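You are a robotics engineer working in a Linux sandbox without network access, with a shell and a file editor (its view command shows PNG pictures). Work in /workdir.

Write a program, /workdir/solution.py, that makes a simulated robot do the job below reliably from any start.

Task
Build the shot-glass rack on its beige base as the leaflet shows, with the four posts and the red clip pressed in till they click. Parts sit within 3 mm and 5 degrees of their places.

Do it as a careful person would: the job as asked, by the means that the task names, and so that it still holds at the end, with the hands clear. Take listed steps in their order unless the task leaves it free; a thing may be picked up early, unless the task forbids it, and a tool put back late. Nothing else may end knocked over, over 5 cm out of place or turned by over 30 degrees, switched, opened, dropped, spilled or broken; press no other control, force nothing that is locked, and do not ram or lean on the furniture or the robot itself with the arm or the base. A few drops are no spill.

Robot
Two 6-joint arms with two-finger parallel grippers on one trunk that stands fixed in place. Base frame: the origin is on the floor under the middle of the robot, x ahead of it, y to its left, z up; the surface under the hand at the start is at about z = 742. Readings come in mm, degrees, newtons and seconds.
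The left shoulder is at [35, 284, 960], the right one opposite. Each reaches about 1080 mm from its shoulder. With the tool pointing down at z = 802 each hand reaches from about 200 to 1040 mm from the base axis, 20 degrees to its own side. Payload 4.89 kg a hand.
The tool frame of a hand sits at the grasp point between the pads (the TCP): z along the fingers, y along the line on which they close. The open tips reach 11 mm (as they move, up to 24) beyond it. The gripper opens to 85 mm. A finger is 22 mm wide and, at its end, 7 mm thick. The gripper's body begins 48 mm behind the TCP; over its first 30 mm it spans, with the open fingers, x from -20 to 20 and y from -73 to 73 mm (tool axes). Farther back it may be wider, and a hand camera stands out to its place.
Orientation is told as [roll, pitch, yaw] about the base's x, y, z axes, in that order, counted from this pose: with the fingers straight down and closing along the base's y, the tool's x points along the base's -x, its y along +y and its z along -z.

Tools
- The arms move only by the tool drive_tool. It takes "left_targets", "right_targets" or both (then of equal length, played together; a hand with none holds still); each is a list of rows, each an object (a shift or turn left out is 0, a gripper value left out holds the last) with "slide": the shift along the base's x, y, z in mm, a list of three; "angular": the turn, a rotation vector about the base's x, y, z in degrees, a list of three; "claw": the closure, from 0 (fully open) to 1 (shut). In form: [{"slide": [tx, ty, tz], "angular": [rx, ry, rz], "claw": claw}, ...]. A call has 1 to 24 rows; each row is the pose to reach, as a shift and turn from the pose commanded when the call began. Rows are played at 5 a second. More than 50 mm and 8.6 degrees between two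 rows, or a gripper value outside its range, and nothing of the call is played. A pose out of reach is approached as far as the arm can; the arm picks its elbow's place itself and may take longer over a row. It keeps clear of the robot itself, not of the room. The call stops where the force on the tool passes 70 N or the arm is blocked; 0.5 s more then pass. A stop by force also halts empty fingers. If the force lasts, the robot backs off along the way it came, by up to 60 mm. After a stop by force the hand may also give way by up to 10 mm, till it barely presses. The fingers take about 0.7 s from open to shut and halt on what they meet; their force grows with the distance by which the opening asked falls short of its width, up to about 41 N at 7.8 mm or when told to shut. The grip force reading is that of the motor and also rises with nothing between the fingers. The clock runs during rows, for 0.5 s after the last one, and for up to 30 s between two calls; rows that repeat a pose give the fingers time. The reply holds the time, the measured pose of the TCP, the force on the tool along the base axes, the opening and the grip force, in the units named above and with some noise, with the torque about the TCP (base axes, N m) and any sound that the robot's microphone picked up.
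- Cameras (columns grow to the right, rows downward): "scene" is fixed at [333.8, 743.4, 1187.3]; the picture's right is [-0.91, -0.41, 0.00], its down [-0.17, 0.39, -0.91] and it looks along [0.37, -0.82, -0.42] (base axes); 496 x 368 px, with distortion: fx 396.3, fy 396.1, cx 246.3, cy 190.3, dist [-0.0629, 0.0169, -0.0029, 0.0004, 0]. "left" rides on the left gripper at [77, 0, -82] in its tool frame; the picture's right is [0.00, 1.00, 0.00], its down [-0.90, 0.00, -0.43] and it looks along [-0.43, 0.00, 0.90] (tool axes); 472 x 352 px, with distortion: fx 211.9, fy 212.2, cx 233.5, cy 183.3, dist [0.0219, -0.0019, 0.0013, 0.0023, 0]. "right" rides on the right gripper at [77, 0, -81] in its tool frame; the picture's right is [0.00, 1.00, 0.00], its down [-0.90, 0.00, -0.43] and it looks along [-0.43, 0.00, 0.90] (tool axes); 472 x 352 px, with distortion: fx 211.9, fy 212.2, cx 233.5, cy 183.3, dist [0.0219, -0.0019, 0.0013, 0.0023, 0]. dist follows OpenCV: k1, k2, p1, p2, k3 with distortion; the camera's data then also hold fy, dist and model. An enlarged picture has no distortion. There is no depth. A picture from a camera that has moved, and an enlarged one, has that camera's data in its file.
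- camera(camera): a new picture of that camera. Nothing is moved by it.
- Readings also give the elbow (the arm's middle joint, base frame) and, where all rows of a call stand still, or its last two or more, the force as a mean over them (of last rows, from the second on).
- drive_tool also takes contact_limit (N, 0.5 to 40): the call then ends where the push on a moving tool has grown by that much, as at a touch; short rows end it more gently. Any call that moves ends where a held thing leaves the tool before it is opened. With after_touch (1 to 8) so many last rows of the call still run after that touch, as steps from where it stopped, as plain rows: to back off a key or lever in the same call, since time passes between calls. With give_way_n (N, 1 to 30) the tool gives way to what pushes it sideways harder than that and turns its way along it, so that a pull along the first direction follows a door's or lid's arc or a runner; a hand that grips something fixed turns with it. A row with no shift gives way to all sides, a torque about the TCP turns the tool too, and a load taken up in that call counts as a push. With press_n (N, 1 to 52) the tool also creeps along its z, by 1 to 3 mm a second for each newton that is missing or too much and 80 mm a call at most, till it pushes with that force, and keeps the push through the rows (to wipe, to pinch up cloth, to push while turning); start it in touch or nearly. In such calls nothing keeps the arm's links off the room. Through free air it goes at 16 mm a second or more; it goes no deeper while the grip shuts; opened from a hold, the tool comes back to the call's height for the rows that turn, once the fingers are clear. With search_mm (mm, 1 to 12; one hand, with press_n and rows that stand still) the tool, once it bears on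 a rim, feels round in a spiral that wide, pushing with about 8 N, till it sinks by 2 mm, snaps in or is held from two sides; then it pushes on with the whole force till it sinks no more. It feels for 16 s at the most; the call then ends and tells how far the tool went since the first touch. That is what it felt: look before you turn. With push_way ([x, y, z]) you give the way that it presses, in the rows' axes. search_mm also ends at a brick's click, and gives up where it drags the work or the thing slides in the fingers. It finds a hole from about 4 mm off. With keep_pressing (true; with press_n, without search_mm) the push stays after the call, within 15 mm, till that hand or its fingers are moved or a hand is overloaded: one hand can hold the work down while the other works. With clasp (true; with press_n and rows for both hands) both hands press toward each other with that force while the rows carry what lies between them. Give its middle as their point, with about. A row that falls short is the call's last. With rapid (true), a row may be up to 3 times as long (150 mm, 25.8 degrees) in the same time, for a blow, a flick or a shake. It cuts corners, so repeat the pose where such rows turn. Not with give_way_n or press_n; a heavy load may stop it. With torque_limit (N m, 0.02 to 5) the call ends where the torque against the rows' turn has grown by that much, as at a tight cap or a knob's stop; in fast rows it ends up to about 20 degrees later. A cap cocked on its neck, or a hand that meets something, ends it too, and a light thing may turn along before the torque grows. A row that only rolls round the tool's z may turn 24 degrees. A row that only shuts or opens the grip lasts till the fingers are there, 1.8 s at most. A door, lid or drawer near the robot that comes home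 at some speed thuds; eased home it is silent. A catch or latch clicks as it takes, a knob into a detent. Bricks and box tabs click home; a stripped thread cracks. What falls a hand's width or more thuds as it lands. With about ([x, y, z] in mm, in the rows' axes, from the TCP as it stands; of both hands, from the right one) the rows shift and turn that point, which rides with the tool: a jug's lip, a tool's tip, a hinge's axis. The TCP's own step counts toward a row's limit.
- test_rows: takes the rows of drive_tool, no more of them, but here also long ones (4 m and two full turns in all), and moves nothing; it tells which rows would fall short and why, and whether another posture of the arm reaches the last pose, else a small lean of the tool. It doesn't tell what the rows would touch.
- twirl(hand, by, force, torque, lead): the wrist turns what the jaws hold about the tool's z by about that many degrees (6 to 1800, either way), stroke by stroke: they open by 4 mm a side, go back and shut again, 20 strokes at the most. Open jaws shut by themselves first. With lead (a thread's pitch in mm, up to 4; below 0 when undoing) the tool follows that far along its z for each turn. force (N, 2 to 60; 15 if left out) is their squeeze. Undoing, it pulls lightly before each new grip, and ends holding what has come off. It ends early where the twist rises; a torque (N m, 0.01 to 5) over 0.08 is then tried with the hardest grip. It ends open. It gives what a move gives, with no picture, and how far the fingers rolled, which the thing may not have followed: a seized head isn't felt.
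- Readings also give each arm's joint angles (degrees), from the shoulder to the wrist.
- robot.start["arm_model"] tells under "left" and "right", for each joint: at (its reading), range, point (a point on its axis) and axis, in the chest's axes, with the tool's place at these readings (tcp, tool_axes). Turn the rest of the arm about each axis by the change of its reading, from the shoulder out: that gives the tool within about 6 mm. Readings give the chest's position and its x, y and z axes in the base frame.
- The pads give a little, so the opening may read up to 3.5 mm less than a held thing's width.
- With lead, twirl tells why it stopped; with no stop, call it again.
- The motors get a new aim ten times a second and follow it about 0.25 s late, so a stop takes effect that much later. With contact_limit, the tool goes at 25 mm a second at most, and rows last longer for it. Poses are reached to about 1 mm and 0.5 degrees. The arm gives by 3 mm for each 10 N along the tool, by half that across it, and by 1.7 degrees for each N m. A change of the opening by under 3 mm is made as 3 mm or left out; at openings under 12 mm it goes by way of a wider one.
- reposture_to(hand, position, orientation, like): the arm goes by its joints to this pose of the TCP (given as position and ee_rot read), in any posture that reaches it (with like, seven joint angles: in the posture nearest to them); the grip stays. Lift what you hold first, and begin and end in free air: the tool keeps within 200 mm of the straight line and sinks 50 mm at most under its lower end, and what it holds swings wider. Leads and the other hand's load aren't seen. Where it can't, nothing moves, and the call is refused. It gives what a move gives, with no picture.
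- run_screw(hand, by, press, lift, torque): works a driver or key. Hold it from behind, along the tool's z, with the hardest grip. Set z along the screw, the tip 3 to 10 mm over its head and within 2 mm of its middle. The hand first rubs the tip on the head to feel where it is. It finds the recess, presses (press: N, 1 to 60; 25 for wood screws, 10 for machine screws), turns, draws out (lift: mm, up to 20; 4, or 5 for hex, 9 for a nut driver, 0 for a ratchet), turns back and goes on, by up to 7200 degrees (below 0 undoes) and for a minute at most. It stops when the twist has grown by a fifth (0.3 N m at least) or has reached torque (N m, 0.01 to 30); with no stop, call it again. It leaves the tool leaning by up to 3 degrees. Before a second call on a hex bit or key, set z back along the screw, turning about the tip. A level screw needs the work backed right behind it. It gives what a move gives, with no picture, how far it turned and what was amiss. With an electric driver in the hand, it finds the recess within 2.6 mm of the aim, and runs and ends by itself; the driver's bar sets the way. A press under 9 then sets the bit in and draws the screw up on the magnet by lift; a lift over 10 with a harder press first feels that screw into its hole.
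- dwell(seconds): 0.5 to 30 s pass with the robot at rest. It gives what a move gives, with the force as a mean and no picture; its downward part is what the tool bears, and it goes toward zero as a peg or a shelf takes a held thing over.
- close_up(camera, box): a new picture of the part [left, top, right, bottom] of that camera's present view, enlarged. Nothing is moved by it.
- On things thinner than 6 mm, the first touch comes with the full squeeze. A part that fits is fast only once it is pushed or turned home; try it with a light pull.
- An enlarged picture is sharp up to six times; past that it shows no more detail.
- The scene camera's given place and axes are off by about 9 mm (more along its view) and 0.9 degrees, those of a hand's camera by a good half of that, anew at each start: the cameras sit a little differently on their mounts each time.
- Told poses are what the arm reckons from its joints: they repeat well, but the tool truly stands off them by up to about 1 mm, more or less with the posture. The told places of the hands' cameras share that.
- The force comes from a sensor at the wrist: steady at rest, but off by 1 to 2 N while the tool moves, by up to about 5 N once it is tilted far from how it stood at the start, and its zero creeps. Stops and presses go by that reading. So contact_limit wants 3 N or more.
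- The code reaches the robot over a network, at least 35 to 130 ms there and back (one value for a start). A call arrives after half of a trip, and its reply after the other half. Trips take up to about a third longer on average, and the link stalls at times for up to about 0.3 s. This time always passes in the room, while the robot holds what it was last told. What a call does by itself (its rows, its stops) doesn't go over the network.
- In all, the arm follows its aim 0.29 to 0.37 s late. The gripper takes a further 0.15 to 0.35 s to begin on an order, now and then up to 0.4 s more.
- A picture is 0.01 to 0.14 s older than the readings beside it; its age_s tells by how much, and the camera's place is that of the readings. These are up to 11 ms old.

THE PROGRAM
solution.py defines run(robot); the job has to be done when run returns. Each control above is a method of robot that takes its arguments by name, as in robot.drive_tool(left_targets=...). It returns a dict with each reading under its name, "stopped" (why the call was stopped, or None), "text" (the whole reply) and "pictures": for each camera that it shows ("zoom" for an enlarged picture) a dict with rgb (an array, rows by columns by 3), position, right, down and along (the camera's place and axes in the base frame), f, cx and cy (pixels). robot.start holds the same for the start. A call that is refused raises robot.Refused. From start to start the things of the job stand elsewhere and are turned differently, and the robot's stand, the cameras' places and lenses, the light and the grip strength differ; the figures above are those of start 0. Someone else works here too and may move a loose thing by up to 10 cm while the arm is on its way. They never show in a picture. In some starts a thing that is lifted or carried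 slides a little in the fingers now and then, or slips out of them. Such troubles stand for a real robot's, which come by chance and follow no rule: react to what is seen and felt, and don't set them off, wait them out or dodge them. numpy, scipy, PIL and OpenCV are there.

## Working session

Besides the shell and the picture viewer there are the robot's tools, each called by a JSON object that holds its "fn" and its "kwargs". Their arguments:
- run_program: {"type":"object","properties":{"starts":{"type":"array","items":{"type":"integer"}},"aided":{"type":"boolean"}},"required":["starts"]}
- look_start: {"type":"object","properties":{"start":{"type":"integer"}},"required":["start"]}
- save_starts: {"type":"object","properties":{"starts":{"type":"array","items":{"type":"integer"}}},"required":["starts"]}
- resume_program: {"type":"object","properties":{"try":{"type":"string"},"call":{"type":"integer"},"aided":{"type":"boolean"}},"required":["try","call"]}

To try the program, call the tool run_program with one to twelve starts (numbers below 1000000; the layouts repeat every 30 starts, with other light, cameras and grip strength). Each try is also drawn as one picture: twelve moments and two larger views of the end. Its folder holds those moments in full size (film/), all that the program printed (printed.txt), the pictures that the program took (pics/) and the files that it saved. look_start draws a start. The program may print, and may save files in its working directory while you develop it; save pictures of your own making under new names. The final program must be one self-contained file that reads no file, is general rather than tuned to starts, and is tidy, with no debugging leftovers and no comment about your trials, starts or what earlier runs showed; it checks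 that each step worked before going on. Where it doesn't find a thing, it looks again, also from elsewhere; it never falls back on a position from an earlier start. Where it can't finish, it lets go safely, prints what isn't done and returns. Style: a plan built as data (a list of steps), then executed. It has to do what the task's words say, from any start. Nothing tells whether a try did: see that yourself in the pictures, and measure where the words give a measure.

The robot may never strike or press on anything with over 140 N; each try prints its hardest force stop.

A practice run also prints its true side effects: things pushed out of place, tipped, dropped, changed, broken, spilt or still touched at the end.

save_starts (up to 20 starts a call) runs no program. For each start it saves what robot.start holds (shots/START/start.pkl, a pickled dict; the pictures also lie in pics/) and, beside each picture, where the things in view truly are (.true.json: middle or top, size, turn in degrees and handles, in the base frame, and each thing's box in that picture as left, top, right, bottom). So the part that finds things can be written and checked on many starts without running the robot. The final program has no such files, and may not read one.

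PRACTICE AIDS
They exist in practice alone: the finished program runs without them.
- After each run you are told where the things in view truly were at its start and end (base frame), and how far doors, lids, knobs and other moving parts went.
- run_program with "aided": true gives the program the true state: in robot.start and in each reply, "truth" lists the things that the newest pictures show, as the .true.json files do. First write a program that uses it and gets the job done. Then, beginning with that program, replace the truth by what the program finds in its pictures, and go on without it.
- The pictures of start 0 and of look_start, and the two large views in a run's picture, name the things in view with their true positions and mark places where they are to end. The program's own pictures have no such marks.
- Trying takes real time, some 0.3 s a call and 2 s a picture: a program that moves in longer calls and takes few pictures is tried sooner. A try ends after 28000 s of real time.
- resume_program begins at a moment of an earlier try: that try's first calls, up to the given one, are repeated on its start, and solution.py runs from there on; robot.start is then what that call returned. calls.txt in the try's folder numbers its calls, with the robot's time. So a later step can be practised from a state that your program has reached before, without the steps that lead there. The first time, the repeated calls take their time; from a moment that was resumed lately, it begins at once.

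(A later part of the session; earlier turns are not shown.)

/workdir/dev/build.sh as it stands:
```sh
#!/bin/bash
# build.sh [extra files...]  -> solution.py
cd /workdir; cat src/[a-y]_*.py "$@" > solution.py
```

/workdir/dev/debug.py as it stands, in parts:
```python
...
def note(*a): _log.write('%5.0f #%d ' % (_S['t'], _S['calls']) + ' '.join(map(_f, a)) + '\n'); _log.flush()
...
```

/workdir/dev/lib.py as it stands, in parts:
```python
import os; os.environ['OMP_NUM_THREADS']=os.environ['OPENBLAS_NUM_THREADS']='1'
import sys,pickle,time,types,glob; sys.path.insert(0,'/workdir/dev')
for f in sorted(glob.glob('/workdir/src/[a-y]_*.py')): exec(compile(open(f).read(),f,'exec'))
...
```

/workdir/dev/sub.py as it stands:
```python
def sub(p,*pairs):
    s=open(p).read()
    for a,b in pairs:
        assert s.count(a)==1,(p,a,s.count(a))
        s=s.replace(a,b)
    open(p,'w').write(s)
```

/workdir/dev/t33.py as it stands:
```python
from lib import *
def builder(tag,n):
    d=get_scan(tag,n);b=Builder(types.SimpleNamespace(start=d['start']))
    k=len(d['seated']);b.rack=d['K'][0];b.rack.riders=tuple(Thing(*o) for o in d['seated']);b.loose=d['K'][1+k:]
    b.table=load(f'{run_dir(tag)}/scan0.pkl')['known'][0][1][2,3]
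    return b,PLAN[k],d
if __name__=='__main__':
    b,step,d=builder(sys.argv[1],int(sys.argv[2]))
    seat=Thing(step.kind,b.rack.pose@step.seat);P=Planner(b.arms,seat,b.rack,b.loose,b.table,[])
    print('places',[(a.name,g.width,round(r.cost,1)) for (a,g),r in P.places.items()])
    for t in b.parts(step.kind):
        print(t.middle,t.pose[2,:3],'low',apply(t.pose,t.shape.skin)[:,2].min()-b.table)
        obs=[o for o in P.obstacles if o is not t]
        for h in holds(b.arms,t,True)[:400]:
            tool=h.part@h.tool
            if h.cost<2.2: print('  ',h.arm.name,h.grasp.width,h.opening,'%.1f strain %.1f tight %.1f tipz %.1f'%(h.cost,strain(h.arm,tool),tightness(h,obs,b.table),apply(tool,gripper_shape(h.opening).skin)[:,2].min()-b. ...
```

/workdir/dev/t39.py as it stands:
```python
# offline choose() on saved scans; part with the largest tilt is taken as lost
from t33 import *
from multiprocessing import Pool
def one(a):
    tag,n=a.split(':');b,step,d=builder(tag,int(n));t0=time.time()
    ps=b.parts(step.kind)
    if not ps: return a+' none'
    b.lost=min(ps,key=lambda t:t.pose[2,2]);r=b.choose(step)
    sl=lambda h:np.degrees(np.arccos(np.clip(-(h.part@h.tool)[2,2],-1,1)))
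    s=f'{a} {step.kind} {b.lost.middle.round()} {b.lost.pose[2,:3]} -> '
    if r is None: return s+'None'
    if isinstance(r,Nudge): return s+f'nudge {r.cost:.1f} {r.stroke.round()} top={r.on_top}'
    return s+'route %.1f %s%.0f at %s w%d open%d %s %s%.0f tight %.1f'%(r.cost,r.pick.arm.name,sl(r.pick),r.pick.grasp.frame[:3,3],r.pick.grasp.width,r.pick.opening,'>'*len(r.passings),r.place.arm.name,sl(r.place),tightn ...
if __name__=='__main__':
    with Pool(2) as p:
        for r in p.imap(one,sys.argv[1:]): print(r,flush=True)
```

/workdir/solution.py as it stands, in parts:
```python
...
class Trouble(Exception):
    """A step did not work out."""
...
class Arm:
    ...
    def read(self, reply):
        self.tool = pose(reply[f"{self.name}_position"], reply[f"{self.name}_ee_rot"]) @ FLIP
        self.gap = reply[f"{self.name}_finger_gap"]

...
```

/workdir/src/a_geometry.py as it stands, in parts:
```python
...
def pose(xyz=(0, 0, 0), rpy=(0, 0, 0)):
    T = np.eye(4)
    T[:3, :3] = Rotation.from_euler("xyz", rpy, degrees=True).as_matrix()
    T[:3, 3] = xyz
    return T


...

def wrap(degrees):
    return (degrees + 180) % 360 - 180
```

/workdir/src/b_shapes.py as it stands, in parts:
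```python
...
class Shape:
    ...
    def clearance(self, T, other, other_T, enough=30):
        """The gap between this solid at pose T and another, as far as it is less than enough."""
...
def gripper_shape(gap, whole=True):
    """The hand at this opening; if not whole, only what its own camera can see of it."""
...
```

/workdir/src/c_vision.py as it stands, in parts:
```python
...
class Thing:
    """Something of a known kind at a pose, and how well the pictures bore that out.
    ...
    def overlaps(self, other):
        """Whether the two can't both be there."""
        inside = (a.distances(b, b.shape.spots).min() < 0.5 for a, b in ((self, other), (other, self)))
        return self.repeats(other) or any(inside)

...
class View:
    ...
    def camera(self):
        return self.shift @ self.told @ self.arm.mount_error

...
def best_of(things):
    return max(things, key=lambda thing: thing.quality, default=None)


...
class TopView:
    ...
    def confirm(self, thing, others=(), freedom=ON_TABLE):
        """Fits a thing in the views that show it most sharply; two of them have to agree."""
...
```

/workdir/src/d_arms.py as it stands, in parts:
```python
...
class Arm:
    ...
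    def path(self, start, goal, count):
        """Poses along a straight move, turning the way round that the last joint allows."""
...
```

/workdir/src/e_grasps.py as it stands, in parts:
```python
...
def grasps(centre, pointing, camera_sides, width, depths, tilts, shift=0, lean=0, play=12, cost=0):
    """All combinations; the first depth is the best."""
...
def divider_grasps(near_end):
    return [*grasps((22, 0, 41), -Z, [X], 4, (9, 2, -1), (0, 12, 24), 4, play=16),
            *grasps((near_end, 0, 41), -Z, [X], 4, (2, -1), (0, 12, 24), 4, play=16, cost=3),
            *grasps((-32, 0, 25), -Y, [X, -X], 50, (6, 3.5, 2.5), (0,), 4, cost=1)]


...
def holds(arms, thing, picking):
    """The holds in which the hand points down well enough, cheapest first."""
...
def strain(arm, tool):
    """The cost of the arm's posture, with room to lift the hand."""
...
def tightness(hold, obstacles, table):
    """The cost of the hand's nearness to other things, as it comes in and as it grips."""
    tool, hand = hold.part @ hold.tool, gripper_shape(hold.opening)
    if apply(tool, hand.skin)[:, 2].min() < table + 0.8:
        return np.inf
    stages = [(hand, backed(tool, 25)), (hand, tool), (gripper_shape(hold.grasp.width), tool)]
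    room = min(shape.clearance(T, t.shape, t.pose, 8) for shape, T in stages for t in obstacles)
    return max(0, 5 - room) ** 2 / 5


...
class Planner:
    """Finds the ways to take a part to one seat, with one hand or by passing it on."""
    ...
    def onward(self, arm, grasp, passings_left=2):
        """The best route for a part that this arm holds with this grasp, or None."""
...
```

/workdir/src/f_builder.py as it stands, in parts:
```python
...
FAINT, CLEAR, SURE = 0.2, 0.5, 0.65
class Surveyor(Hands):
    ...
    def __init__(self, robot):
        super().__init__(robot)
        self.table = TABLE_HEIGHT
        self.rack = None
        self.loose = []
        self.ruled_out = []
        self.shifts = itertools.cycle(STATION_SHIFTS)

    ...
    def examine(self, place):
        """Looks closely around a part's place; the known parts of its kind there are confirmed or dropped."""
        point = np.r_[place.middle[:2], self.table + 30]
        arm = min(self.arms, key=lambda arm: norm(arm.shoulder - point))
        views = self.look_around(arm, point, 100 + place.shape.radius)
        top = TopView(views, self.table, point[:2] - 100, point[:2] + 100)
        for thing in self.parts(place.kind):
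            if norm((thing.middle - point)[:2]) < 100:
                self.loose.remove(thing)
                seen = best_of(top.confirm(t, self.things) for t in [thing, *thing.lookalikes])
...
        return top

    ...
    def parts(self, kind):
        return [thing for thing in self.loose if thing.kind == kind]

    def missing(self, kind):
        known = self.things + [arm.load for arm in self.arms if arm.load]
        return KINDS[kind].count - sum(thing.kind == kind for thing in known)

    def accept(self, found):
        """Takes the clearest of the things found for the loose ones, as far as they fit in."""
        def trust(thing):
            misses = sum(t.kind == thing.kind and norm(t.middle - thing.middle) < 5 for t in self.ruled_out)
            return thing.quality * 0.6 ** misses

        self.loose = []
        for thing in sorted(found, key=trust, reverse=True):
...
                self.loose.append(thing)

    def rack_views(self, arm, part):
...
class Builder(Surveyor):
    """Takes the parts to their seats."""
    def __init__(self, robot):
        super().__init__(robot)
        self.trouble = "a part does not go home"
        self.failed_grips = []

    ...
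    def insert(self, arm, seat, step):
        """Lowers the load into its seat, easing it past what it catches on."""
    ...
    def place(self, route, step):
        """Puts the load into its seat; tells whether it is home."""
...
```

```bash
cd /workdir && cat > /tmp/e.py <<'E'
import sys; sys.path.insert(0,'/workdir/dev')
from sub import sub
sub('/workdir/src/e_grasps.py',
('''            *grasps((-32, 0, 25), -Y, [X, -X], 50, (6, 3.5, 2.5), (0,), 4, cost=1)]
''','''            *grasps((-32, 0, 25), -Y, [X, -X], 50, (6, 3.5, 2.5), (0,), 4, cost=1),
            *grasps((5 - near_end, 0, 25), -Y, [X, -X], 50, (6, 2.5), (0,), 4, cost=3)]
'''),
('''    return max(0, 5 - room) ** 2 / 5
''','''    return max(0, 5 - room) ** 2 / 5 + 4 * max(0, -1 - room)
'''))
sub('/workdir/src/c_vision.py',('.min() < 0.5 for a, b','.min() < -0.5 for a, b'))
sub('/workdir/src/f_builder.py',
('''        """Looks closely around a part's place; the known parts of its kind there are confirmed or dropped."""
''','''        """Fits the things around a part's place from close by; those of its kind may be ruled out."""
'''),
('''        for thing in self.parts(place.kind):
            if norm((thing.middle - point)[:2]) < 100:
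                self.loose.remove(thing)
                seen = best_of(top.confirm(t, self.things) for t in [thing, *thing.lookalikes])
                (self.loose if seen.quality > CLEAR else self.ruled_out).append(seen)
''','''        for thing in [t for t in self.loose if norm((t.middle - point)[:2]) < 100]:
            seen = best_of(top.confirm(t, self.things) for t in [thing, *thing.lookalikes])
            if seen.quality > CLEAR or thing.kind == place.kind:
                self.loose.remove(thing)
                (self.loose if seen.quality > CLEAR else self.ruled_out).append(seen)
'''))
E
python /tmp/e.py; cd dev; timeout 280 python t39.py 019_start12:{3,6,8} 019_start7:{1,2,4,12} 019_start18:{6,8,11} 018_start24:{1,2}; timeout 280 python t37.py 019_start12:3 019_start12:4 019_start18:6 019_start18:7
```

```text
019_start12:3 long divider [ 561. -274.  763.] [-0.    1.    0.01] -> nudge 12.4 [48. 14.  0.] top=True
019_start12:6 long divider [ 578. -269.  763.] [-0.    1.    0.04] -> nudge 12.4 [17.  5.  0.] top=True
019_start12:8 long divider [ 578. -269.  763.] [0.   1.   0.01] -> nudge 12.4 [17.  5.  0.] top=True
019_start7:1 long divider [ 522. -141.  743.] [-0.  1. -0.] -> route 37.9 right0 at [-32.   0.  25.] w50 open62 > left0 tight 29.8 3s
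019_start7:2 long divider [ 523. -141.  743.] [-0.  1. -0.] -> nudge 33.3 [17.  2.  0.] top=True
019_start7:4 long divider [ 539. -138.  743.] [-0.  1. -0.] -> route 39.3 right0 at [-32.   0.  25.] w50 open62 > left0 tight 30.7 4s
019_start7:12 long divider [ 491. -123.  744.] [-0.  1.  0.] -> route 34.7 right0 at [-32.   0.  25.] w50 open62 > left0 tight 26.6 3s
019_start18:6 short divider [ 607. -314.  778.] [ 0.   -0.71 -0.71] -> route 17.3 right45 at [-32.   0.  25.] w50 open62 > left0 tight 4.1 5s
019_start18:8 short divider [ 607. -314.  778.] [-0.    0.71 -0.71] -> route 17.4 right45 at [-32.   0.  25.] w50 open62 > left0 tight 4.3 3s
019_start18:11 short divider [ 612. -304.  778.] [-0.   -0.71 -0.71] -> route 18.0 right45 at [-32.   0.  25.] w50 open62 > left0 tight 4.9 5s
018_start24:1 short divider [645. -22. 744.] [ 0.  1. -0.] -> nudge 13.0 [17.  4.  0.] top=True
018_start24:2 short divider [618. -31. 744.] [0. 1. 0.] -> nudge 13.1 [49. 12.  0.] top=True
019_start12:3 1.00(e2 t0/0) -> 1.00(e2 t0/0) 0.87(e0 t90/90)* 17s
019_start12:4 1.00(e2 t0/0) -> 1.00(e2 t0/0) 0.87(e0 t89/90)* 16s
019_start18:6 1.00(e2 t0/0) 1.00(e1 t0/0) 1.00(e2 t0/5) -> 1.00(e2 t0/0) 1.00(e1 t0/0) 0.74(e2 t0/5) 0.55(e2 t49/45)* 84s
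019_start18:7 1.00(e2 t0/0) 1.00(e2 t0/0) 1.00(e3 t0/5) 1.00(e2 t135/45) -> 1.00(e2 t0/0) 1.00(e2 t0/0) 0.78(e3 t0/5) 0.54(e2 t50/45)* 84s
```

```bash
cd /workdir/dev && cat > /tmp/x.py <<'E'
import sys; sys.path.insert(0,'/workdir/dev')
from t33 import *
for tag,n in (('019_start7',12),('019_start12',3)):
    b,step,d=builder(tag,n);t=min(b.parts(step.kind),key=lambda t:t.pose[2,2]);obs=[o for o in b.things if o is not t]
    seat=Thing(step.kind,b.rack.pose@step.seat);P=Planner(b.arms,seat,b.rack,b.loose,b.table,[])
    for h in holds(b.arms,t,True):
        tool=h.part@h.tool
        if h.grasp.frame[0,3]<-50 and h.opening==62 and abs(h.tool[2,3]-25)<.1:
            print(h.arm.name,tool[:3,3].round(),tool[:3,0].round(),'%.1f strain %.1f tight %.1f'%(h.cost,strain(h.arm,tool),tightness(h,obs,b.table)),(lambda r:r and round(r.cost,1))(P.onward(h.arm,h.grasp)),[(o.kind,round(gripper_shape(62).clearance(tool,o.shape,o.pose),1)) for o in obs if gripper_shape(62).clearance(tool,o.shape,o.pose)<4][:2])
E
python /tmp/x.py
```

```text
left [ 585. -109.  758.] [-1. -0. -0.] 3.0 strain 1.0 tight inf 5.3 [('base', np.float64(-1.5)), ('long divider', np.float64(-5.9))]
right [ 585. -109.  758.] [-1. -0. -0.] 3.0 strain 0.7 tight inf 5.3 [('base', np.float64(-1.5)), ('long divider', np.float64(-5.9))]
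left [ 585. -109.  758.] [1. 0. 0.] 3.0 strain 1.3 tight inf 5.3 [('base', np.float64(-1.5)), ('long divider', np.float64(-5.9))]
right [ 585. -109.  758.] [1. 0. 0.] 3.0 strain inf tight inf 5.3 [('base', np.float64(-1.5)), ('long divider', np.float64(-5.9))]
left [ 585. -109.  762.] [-1. -0. -0.] 4.2 strain 1.0 tight 56.6 5.3 [('base', np.float64(-2.9)), ('long divider', np.float64(-7.4))]
right [ 585. -109.  762.] [-1. -0. -0.] 4.2 strain 0.7 tight 56.6 5.3 [('base', np.float64(-2.9)), ('long divider', np.float64(-7.4))]
left [ 585. -109.  762.] [1. 0. 0.] 4.2 strain 1.3 tight 56.6 5.3 [('base', np.float64(-2.9)), ('long divider', np.float64(-7.4))]
right [ 585. -109.  762.] [1. 0. 0.] 4.2 strain inf tight 56.6 5.3 [('base', np.float64(-2.9)), ('long divider', np.float64(-7.4))]
left [ 652. -247.  777.] [-1. -0. -0.] 3.0 strain 1.8 tight 30.1 5.5 [('short divider', np.float64(-4.2)), ('short divider', np.float64(2.3))]
right [ 652. -247.  777.] [-1. -0. -0.] 3.0 strain 0.7 tight 30.1 5.5 [('short divider', np.float64(-4.2)), ('short divider', np.float64(2.3))]
left [ 652. -247.  777.] [1. 0. 0.] 3.0 strain 2.0 tight 30.1 5.5 [('short divider', np.float64(-4.2)), ('short divider', np.float64(2.3))]
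right [ 652. -247.  777.] [1. 0. 0.] 3.0 strain 1.3 tight 30.1 5.5 [('short divider', np.float64(-4.2)), ('short divider', np.float64(2.3))]
left [ 652. -247.  781.] [-1. -0. -0.] 4.2 strain 1.8 tight 30.5 5.5 [('short divider', np.float64(-4.3)), ('short divider', np.float64(-2.2))]
right [ 652. -247.  781.] [-1. -0. -0.] 4.2 strain 0.7 tight 30.5 5.5 [('short divider', np.float64(-4.3)), ('short divider', np.float64(-2.2))]
left [ 652. -247.  781.] [1. 0. 0.] 4.2 strain 2.0 tight 30.5 5.5 [('short divider', np.float64(-4.3)), ('short divider', np.float64(-2.2))]
right [ 652. -247.  781.] [1. 0. 0.] 4.2 strain 1.3 tight 30.5 5.5 [('short divider', np.float64(-4.3)), ('short divider', np.float64(-2.2))]
```

```bash
cd /workdir && cat > /tmp/e.py <<'E'
import sys; sys.path.insert(0,'/workdir/dev')
from sub import sub
sub('/workdir/src/e_grasps.py',
('''            *grasps((5 - near_end, 0, 25), -Y, [X, -X], 50, (6, 2.5), (0,), 4, cost=3)]
''','''            *grasps((5 - near_end, 0, 25), -Y, [X, -X], 50, (6, 2.5), (0,), 4, cost=3),
            *grasps((near_end - 5, 0, 25), -Y, [X, -X], 50, (6, 2.5), (0,), 4, cost=3)]
'''))
E
python /tmp/e.py; cd dev; timeout 500 python t39.py 019_start12:{3,6,8} 019_start7:{1,2,4,12} 018_start24:{1,2} 018_start19:2 018_start9:0 019_start3:0
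```

```text
019_start12:3 long divider [ 561. -274.  763.] [-0.    1.    0.01] -> route 8.9 right1 at [95.  0. 25.] w50 open62 > left0 tight 0.0 2s
019_start12:6 long divider [ 578. -269.  763.] [-0.    1.    0.04] -> route 11.2 right2 at [95.  0. 25.] w50 open62 > left0 tight 1.0 7s
019_start12:8 long divider [ 578. -269.  763.] [0.   1.   0.01] -> route 10.5 right1 at [95.  0. 25.] w50 open62 > left0 tight 0.4 6s
019_start7:1 long divider [ 522. -141.  743.] [-0.  1. -0.] -> route 10.0 right0 at [95.  0. 25.] w50 open62 > left0 tight 0.0 2s
019_start7:2 long divider [ 523. -141.  743.] [-0.  1. -0.] -> route 10.0 right0 at [95.  0. 25.] w50 open62 > left0 tight 0.0 4s
019_start7:4 long divider [ 539. -138.  743.] [-0.  1. -0.] -> route 9.9 right0 at [95.  0. 25.] w50 open62 > left0 tight 0.0 4s
019_start7:12 long divider [ 491. -123.  744.] [-0.  1.  0.] -> route 9.9 right0 at [95.  0. 25.] w50 open62 > left0 tight 0.0 3s
018_start24:1 short divider [645. -22. 744.] [ 0.  1. -0.] -> nudge 12.7 [-49. -12.   0.] top=True
018_start24:2 short divider [618. -31. 744.] [0. 1. 0.] -> nudge 12.8 [-17.  -4.   0.] top=True
018_start19:2 long divider [ 515. -242.  764.] [-0.  1. -0.] -> nudge 9.8 [ 1. 30.  0.] top=True
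018_start9:0 long divider [ 530. -374.  771.] [0. 0. 1.] -> route 1.9 right0 at [22.  0. 41.] w4 open20  right0 tight 0.0 2s
019_start3:0 long divider [ 542. -292.  771.] [ 0. -0.  1.] -> route 2.1 right0 at [22.  0. 41.] w4 open20  right0 tight 0.0 2s
```

```bash
cd /workdir && sed -n 48,58p runs/019_start7/calls.txt | cut -c1-160; echo 'PLAN = PLAN[:1]' > /tmp/short.py; dev/build.sh dev/debug.py /tmp/short.py
```

```text
48 97.6 s drive_tool
49 99.4 s drive_tool
50 100.5 s drive_tool
51 102.1 s drive_tool
52 103.2 s drive_tool
53 106.0 s drive_tool
54 108.2 s drive_tool
55 111.0 s drive_tool
56 111.0 s camera
57 111.1 s close_up
58 111.2 s camera
```

{"fn": "resume_program", "kwargs": {"try": "019_start7", "call": 54, "aided": true}}

```text
start 7: the program ran to its end; ended at 108 s after 0 calls; force stops 0; side effects: none; picture: runs/020_start7/film.png
truly, at the start (base frame, mm): glass rack base middle [574.0, 13.0, 762.0], turned -90.0 degrees; long divider middle [544.0, -185.0, 771.0], turned 10.0 degrees; long divider middle [556.0, -252.0, 771.0], turned 10.0 degrees; long divider middle [574.0, -353.0, 771.0], turned 10.0 degrees; short divider middle [550.0, -219.0, 771.0], turned 10.0 degrees; short divider middle [562.0, -286.0, 771.0], turned 10.0 degrees; short divider middle [568.0, -319.0, 771.0], turned 10.0 degrees; short divider middle [580.0, -386.0, 771.0], turned 10.0 degrees; long rail middle [615.0, 171.0, 749.0], turned 0.0 degrees; short rail middle [580.0, 231.0, 749.0], turned 3.0 degrees; long rail middle [615.0, 275.0, 749.0], turned 0.0 degrees; short rail middle [503.0, 331.0, 749.0], turned 178.0 degrees; corner post middle [830.0, 260.0, 750.0], turned 23.0 degrees; corner post middle [750.0, -116.0, 751.0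], turned -69.0 degrees; corner post middle [747.0, 7.0, 783.0], turned -82.0 degrees; corner post middle [741.0, -349.0, 751.0], turned 3.0 degrees
truly, at the end (base frame, mm): glass rack base middle [574.0, 14.0, 762.0], turned -90.0 degrees; long divider middle [522.0, -141.0, 743.0], turned 8.0 degrees; long divider middle [556.0, -252.0, 771.0], turned 10.0 degrees; long divider middle [574.0, -352.0, 771.0], turned 10.0 degrees; short divider middle [550.0, -219.0, 771.0], turned 10.0 degrees; short divider middle [562.0, -285.0, 771.0], turned 10.0 degrees; short divider middle [568.0, -319.0, 771.0], turned 10.0 degrees; short divider middle [580.0, -386.0, 771.0], turned 10.0 degrees; long rail middle [615.0, 171.0, 749.0], turned 0.0 degrees; short rail middle [580.0, 231.0, 749.0], turned 3.0 degrees; long rail middle [615.0, 275.0, 749.0], turned 0.0 degrees; short rail middle [503.0, 331.0, 749.0], turned 178.0 degrees; corner post middle [830.0, 260.0, 750.0], turned 23.0 degrees; corner post middle [750.0, -116.0, 751.0], turned -69.0 degrees; corner post middle [747.0, 7.0, 783.0], turned -82.0 degrees; corner post middle [741.0, -349.0, 751.0], turned 3.0 degrees
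obot))
         ~~~~^^^^^^^^^^^^^^^
  File "solution.py", line 1826, in run
    builder = Builder(robot)
  File "solution.py", line 1578, in __init__
    super().__init__(robot)
    ~~~~~~~~~~~~~~~~^^^^^^^
  File "solution.py", line 1403, in __init__
    super().__init__(robot)
    ~~~~~~~~~~~~~~~~^^^^^^^
  File "solution.py", line 1044, in __init__
    self.arms = [Arm(name, robot.start) for name in ("left", "right")]
                 ~~~^^^^^^^^^^^^^^^^^^^
  File "solution.py", line 948, in __init__
    picture = start["pictures"][name]
              ~~~~~~~~~~~~~~~~~^^^^^^
KeyError: 'left'
```

```bash
cd /workdir && cat > dev/resume.py <<'E'


# ================= practice only: begin in the middle of an earlier try (needs LOST_AT, FIRST, LAST)
_run2 = run
def run(robot):
    global PLAN
    start = dict(robot.start); start['pictures'] = {n: robot.camera(camera=n)['pictures'][n] for n in ('left', 'right')}
    start.setdefault('chest position', [0, 0, 960.1])
    class R:
        Refused = robot.Refused
        def __getattr__(s, k): return getattr(robot, k)
    r = R(); r.start = start
    init = Builder.__init__
    def init2(self, robot):
        init(self, robot); self.lost = Thing(PLAN[0].kind, pose(LOST_AT))
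    Builder.__init__ = init2
    PLAN = PLAN[FIRST:LAST]
    _run2(r)
E
echo 'LOST_AT, FIRST, LAST = (540, -120, 860), 0, 1' > /tmp/short.py; dev/build.sh dev/debug.py dev/resume.py /tmp/short.py
```

```text
(no output)
```

{"fn": "resume_program", "kwargs": {"try": "019_start7", "call": 54, "aided": true}}

```text
start 7: the program ran to its end; ended at 285 s after 83 calls; force stops 0; side effects: none; picture: runs/021_start7/film.png
truly, at the start (base frame, mm): glass rack base middle [574.0, 13.0, 762.0], turned -90.0 degrees; long divider middle [544.0, -185.0, 771.0], turned 10.0 degrees; long divider middle [556.0, -252.0, 771.0], turned 10.0 degrees; long divider middle [574.0, -353.0, 771.0], turned 10.0 degrees; short divider middle [550.0, -219.0, 771.0], turned 10.0 degrees; short divider middle [562.0, -286.0, 771.0], turned 10.0 degrees; short divider middle [568.0, -319.0, 771.0], turned 10.0 degrees; short divider middle [580.0, -386.0, 771.0], turned 10.0 degrees; long rail middle [615.0, 171.0, 749.0], turned 0.0 degrees; short rail middle [580.0, 231.0, 749.0], turned 3.0 degrees; long rail middle [615.0, 275.0, 749.0], turned 0.0 degrees; short rail middle [503.0, 331.0, 749.0], turned 178.0 degrees; corner post middle [830.0, 260.0, 750.0], turned 23.0 degrees; corner post middle [750.0, -116.0, 751.0], turned -69.0 degrees; corner post middle [747.0, 7.0, 783.0], turned -82.0 degrees; corner post middle [741.0, -349.0, 751.0], turned 3.0 degrees
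truly, at the end (base frame, mm): glass rack base middle [574.0, 14.0, 762.0], turned -90.0 degrees; long divider middle [577.0, 14.0, 773.0], turned -90.0 degrees; long divider middle [556.0, -252.0, 771.0], turned 10.0 degrees; long divider middle [574.0, -352.0, 771.0], turned 10.0 degrees; short divider middle [550.0, -219.0, 771.0], turned 10.0 degrees; short divider middle [562.0, -285.0, 771.0], turned 10.0 degrees; short divider middle [568.0, -319.0, 771.0], turned 10.0 degrees; short divider middle [580.0, -386.0, 771.0], turned 10.0 degrees; long rail middle [615.0, 171.0, 749.0], turned 0.0 degrees; short rail middle [580.0, 231.0, 749.0], turned 3.0 degrees; long rail middle [615.0, 275.0, 749.0], turned 0.0 degrees; short rail middle [503.0, 331.0, 749.0], turned 178.0 degrees; corner post middle [830.0, 260.0, 750.0], turned 23.0 degrees; corner post middle [750.0, -116.0, 751.0], turned -69.0 degrees; corner post middle [747.0, 7.0, 783.0], turned -82.0 degrees; corner post middle [741.0, -349.0, 751.0], turned 3.0 degrees
```

```bash
cd /workdir && cp -r src backup/src_021 && sed -i '/^ *note(/d' src/f_builder.py && cat >> dev/debug.py <<'E'
def _trouble(self, *a): Exception.__init__(self, *a); note('TROUBLE', *a)
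Trouble.__init__ = _trouble
E
dev/build.sh && grep -n "note(\|print(" solution.py; awk 'length>110{print FILENAME": "FNR": "length}' solution.py; wc -l solution.py; python -m pyflakes solution.py 2>&1 | head; python - <<'E'
import ast,re,collections
s=open('/workdir/solution.py').read();t=ast.parse(s)
names=set()
for n in ast.walk(t):
    if isinstance(n,(ast.FunctionDef,ast.ClassDef)): names.add(n.name)
    if isinstance(n,ast.Name) and isinstance(n.ctx,ast.Store): names.add(n.id)
    if isinstance(n,ast.Attribute) and isinstance(n.ctx,ast.Store): names.add(n.attr)
    if isinstance(n,ast.arg): names.add(n.arg)
print([n for n in names if len(re.findall(r'\b'+n+r'\b',s))<2])
E
grep -n "#" solution.py | grep -v -- "-----" | cut -c1-140; sed -n '/def insert/,/def place/p' solution.py
```

```text
1824:        print(f"Stopped because {builder.trouble}. Not fitted:", ", ".join(step.kind for step in undone))
1826:        print(f"The hands are not clear, because {builder.trouble}.")
solution.py: 1544: 113
1826 solution.py
python3.13: No module named pyflakes
['run', 'wrap']
69:# A mark is a sample of an edge: point, tangent, normal of its face (0: any) and the side on
70:# which that face lies (1: left of the tangent, -1: right of it, 0: not used).
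352:# A way in which a thing can rest: its pose over the table, and the turns that are searched.
354:# There are count things of a kind; so many of the likeliest places are checked for them.
392:# Chroma is log(red / green), log(blue / green), against the camera's own grey.
395:# The mix of red, green and blue in which a lit face of each colour stands out.
399:# How far a fit may move a thing: shift (mm) and turn (degrees) along and about x, y, z.
1145:# How the open hand comes in: with this much play, shifted toward one finger and leaning about
1146:# the part. The part centres and squares up as the jaws close.
1176:# For each part, the grasp that seats it comes first; the others take it as it may lie.
1193:# One hand's hold on a part at a place. The part's pose is turned as suits the grasp, and the
1194:# tool's pose is given in the part's frame.
1196:# The part goes from the giver's to the taker's grasp at these two tool poses.
1200:# The shut fingertips start at this tool pose: on top of a part to roll or drag it, or else behind it.
1395:# The qualities that a fit needs to be noted, to be believed, and to be beyond doubt.
1808:# The seat is in the base's frame; depth is how far the part slides into it.
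    def insert(self, arm, seat, step):
        """Lowers the load into its seat, easing it past what it catches on."""
        for tries_left in (2, 1, 0):
            goal = self.line_up(arm, seat, step.depth + HOVER)
            self.move({arm: raised(goal, step.depth + 4)})
            self.feel(arm, raised(goal, -2), 6)
            if arm.tool[2, 3] - goal[2, 3] > SEATED:
                self.press(arm, 5, sway=1.5, rows=18)
            if arm.tool[2, 3] - goal[2, 3] < (SEATED if tries_left else step.depth / 2):
                return
            self.move({arm: raised(goal, step.depth + HOVER)})
        raise Trouble(f"the {step.kind} does not go into its seat")

    def press_home(self, arm, part):
        """Presses on top of the part with the shut fingertips, until it clicks."""
        tool = arm.tool.copy()
        tool[:3, 3] = apply(part.pose, (0, 0, part.shape.high[2])) - fingertip(0) * tool[:3, 2]
        self.set_jaws(arm, 0)
        self.move({arm: raised(tool, 10)})
        self.feel(arm, raised(tool, -4))
        for force in (30, 52, 52):
            if not self.clicked:
                self.press(arm, force)
        self.move({arm: raised(tool, 50)})

    def seated_part(self, arm, seat, kind):
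        """The part as it is seen at its seat, and how far its ends are from their places."""
        views = self.rack_views(arm, Thing(kind, self.rack.pose @ seat))
        wanted = Thing(kind, self.rack.pose @ seat)
        axes = (wanted.pose @ FLIP)[:3, :3]
        seen = search(wanted, views, IN_JAWS, self.rack.pieces, axes, SLIDES_UP, 0.5)
        if seen.quality < 0.35:
            raise Trouble(f"the {kind} is not to be seen in its seat")
        return seen, norm(seen.ends - wanted.ends, axis=1).max()

    def place(self, route, step):
```

```bash
cd /workdir && cat > /tmp/e.py <<'E'
import sys; sys.path.insert(0,'/workdir/dev')
from sub import sub
sub('/workdir/src/a_geometry.py',('''def wrap(degrees):
    return (degrees + 180) % 360 - 180


''',''))
sub('/workdir/src/f_builder.py',('''            if self.missing(thing.kind) and thing.quality >= FAINT and not any(map(thing.overlaps, self.things)):
                self.loose.append(thing)
''','''            wanted = self.missing(thing.kind) and thing.quality >= FAINT
            if wanted and not any(map(thing.overlaps, self.things)):
                self.loose.append(thing)
'''))
E
python /tmp/e.py && dev/build.sh && python -c "import ast;ast.parse(open('solution.py').read())" && grep -c "wrap" solution.py; sed -n 58,70p solution.py; cp solution.py backup/solution_022.py; md5sum solution.py
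```

```text
0

def unit(v):
    return v / np.maximum(norm(v, axis=-1, keepdims=True), 1e-9)


# ---------------------------------------------------------------- shapes

# A mark is a sample of an edge: point, tangent, normal of its face (0: any) and the side on
# which that face lies (1: left of the tangent, -1: right of it, 0: not used).

def line(a, b, count, normal=(0, 0, 0), side=0):
    a, b = np.array(a, float), np.array(b, float)
    return [np.r_[a + (b - a) * t, unit(b - a), normal, side]
19b5ab82e0fa8a32bbf65d4dfc771e5d  solution.py
```

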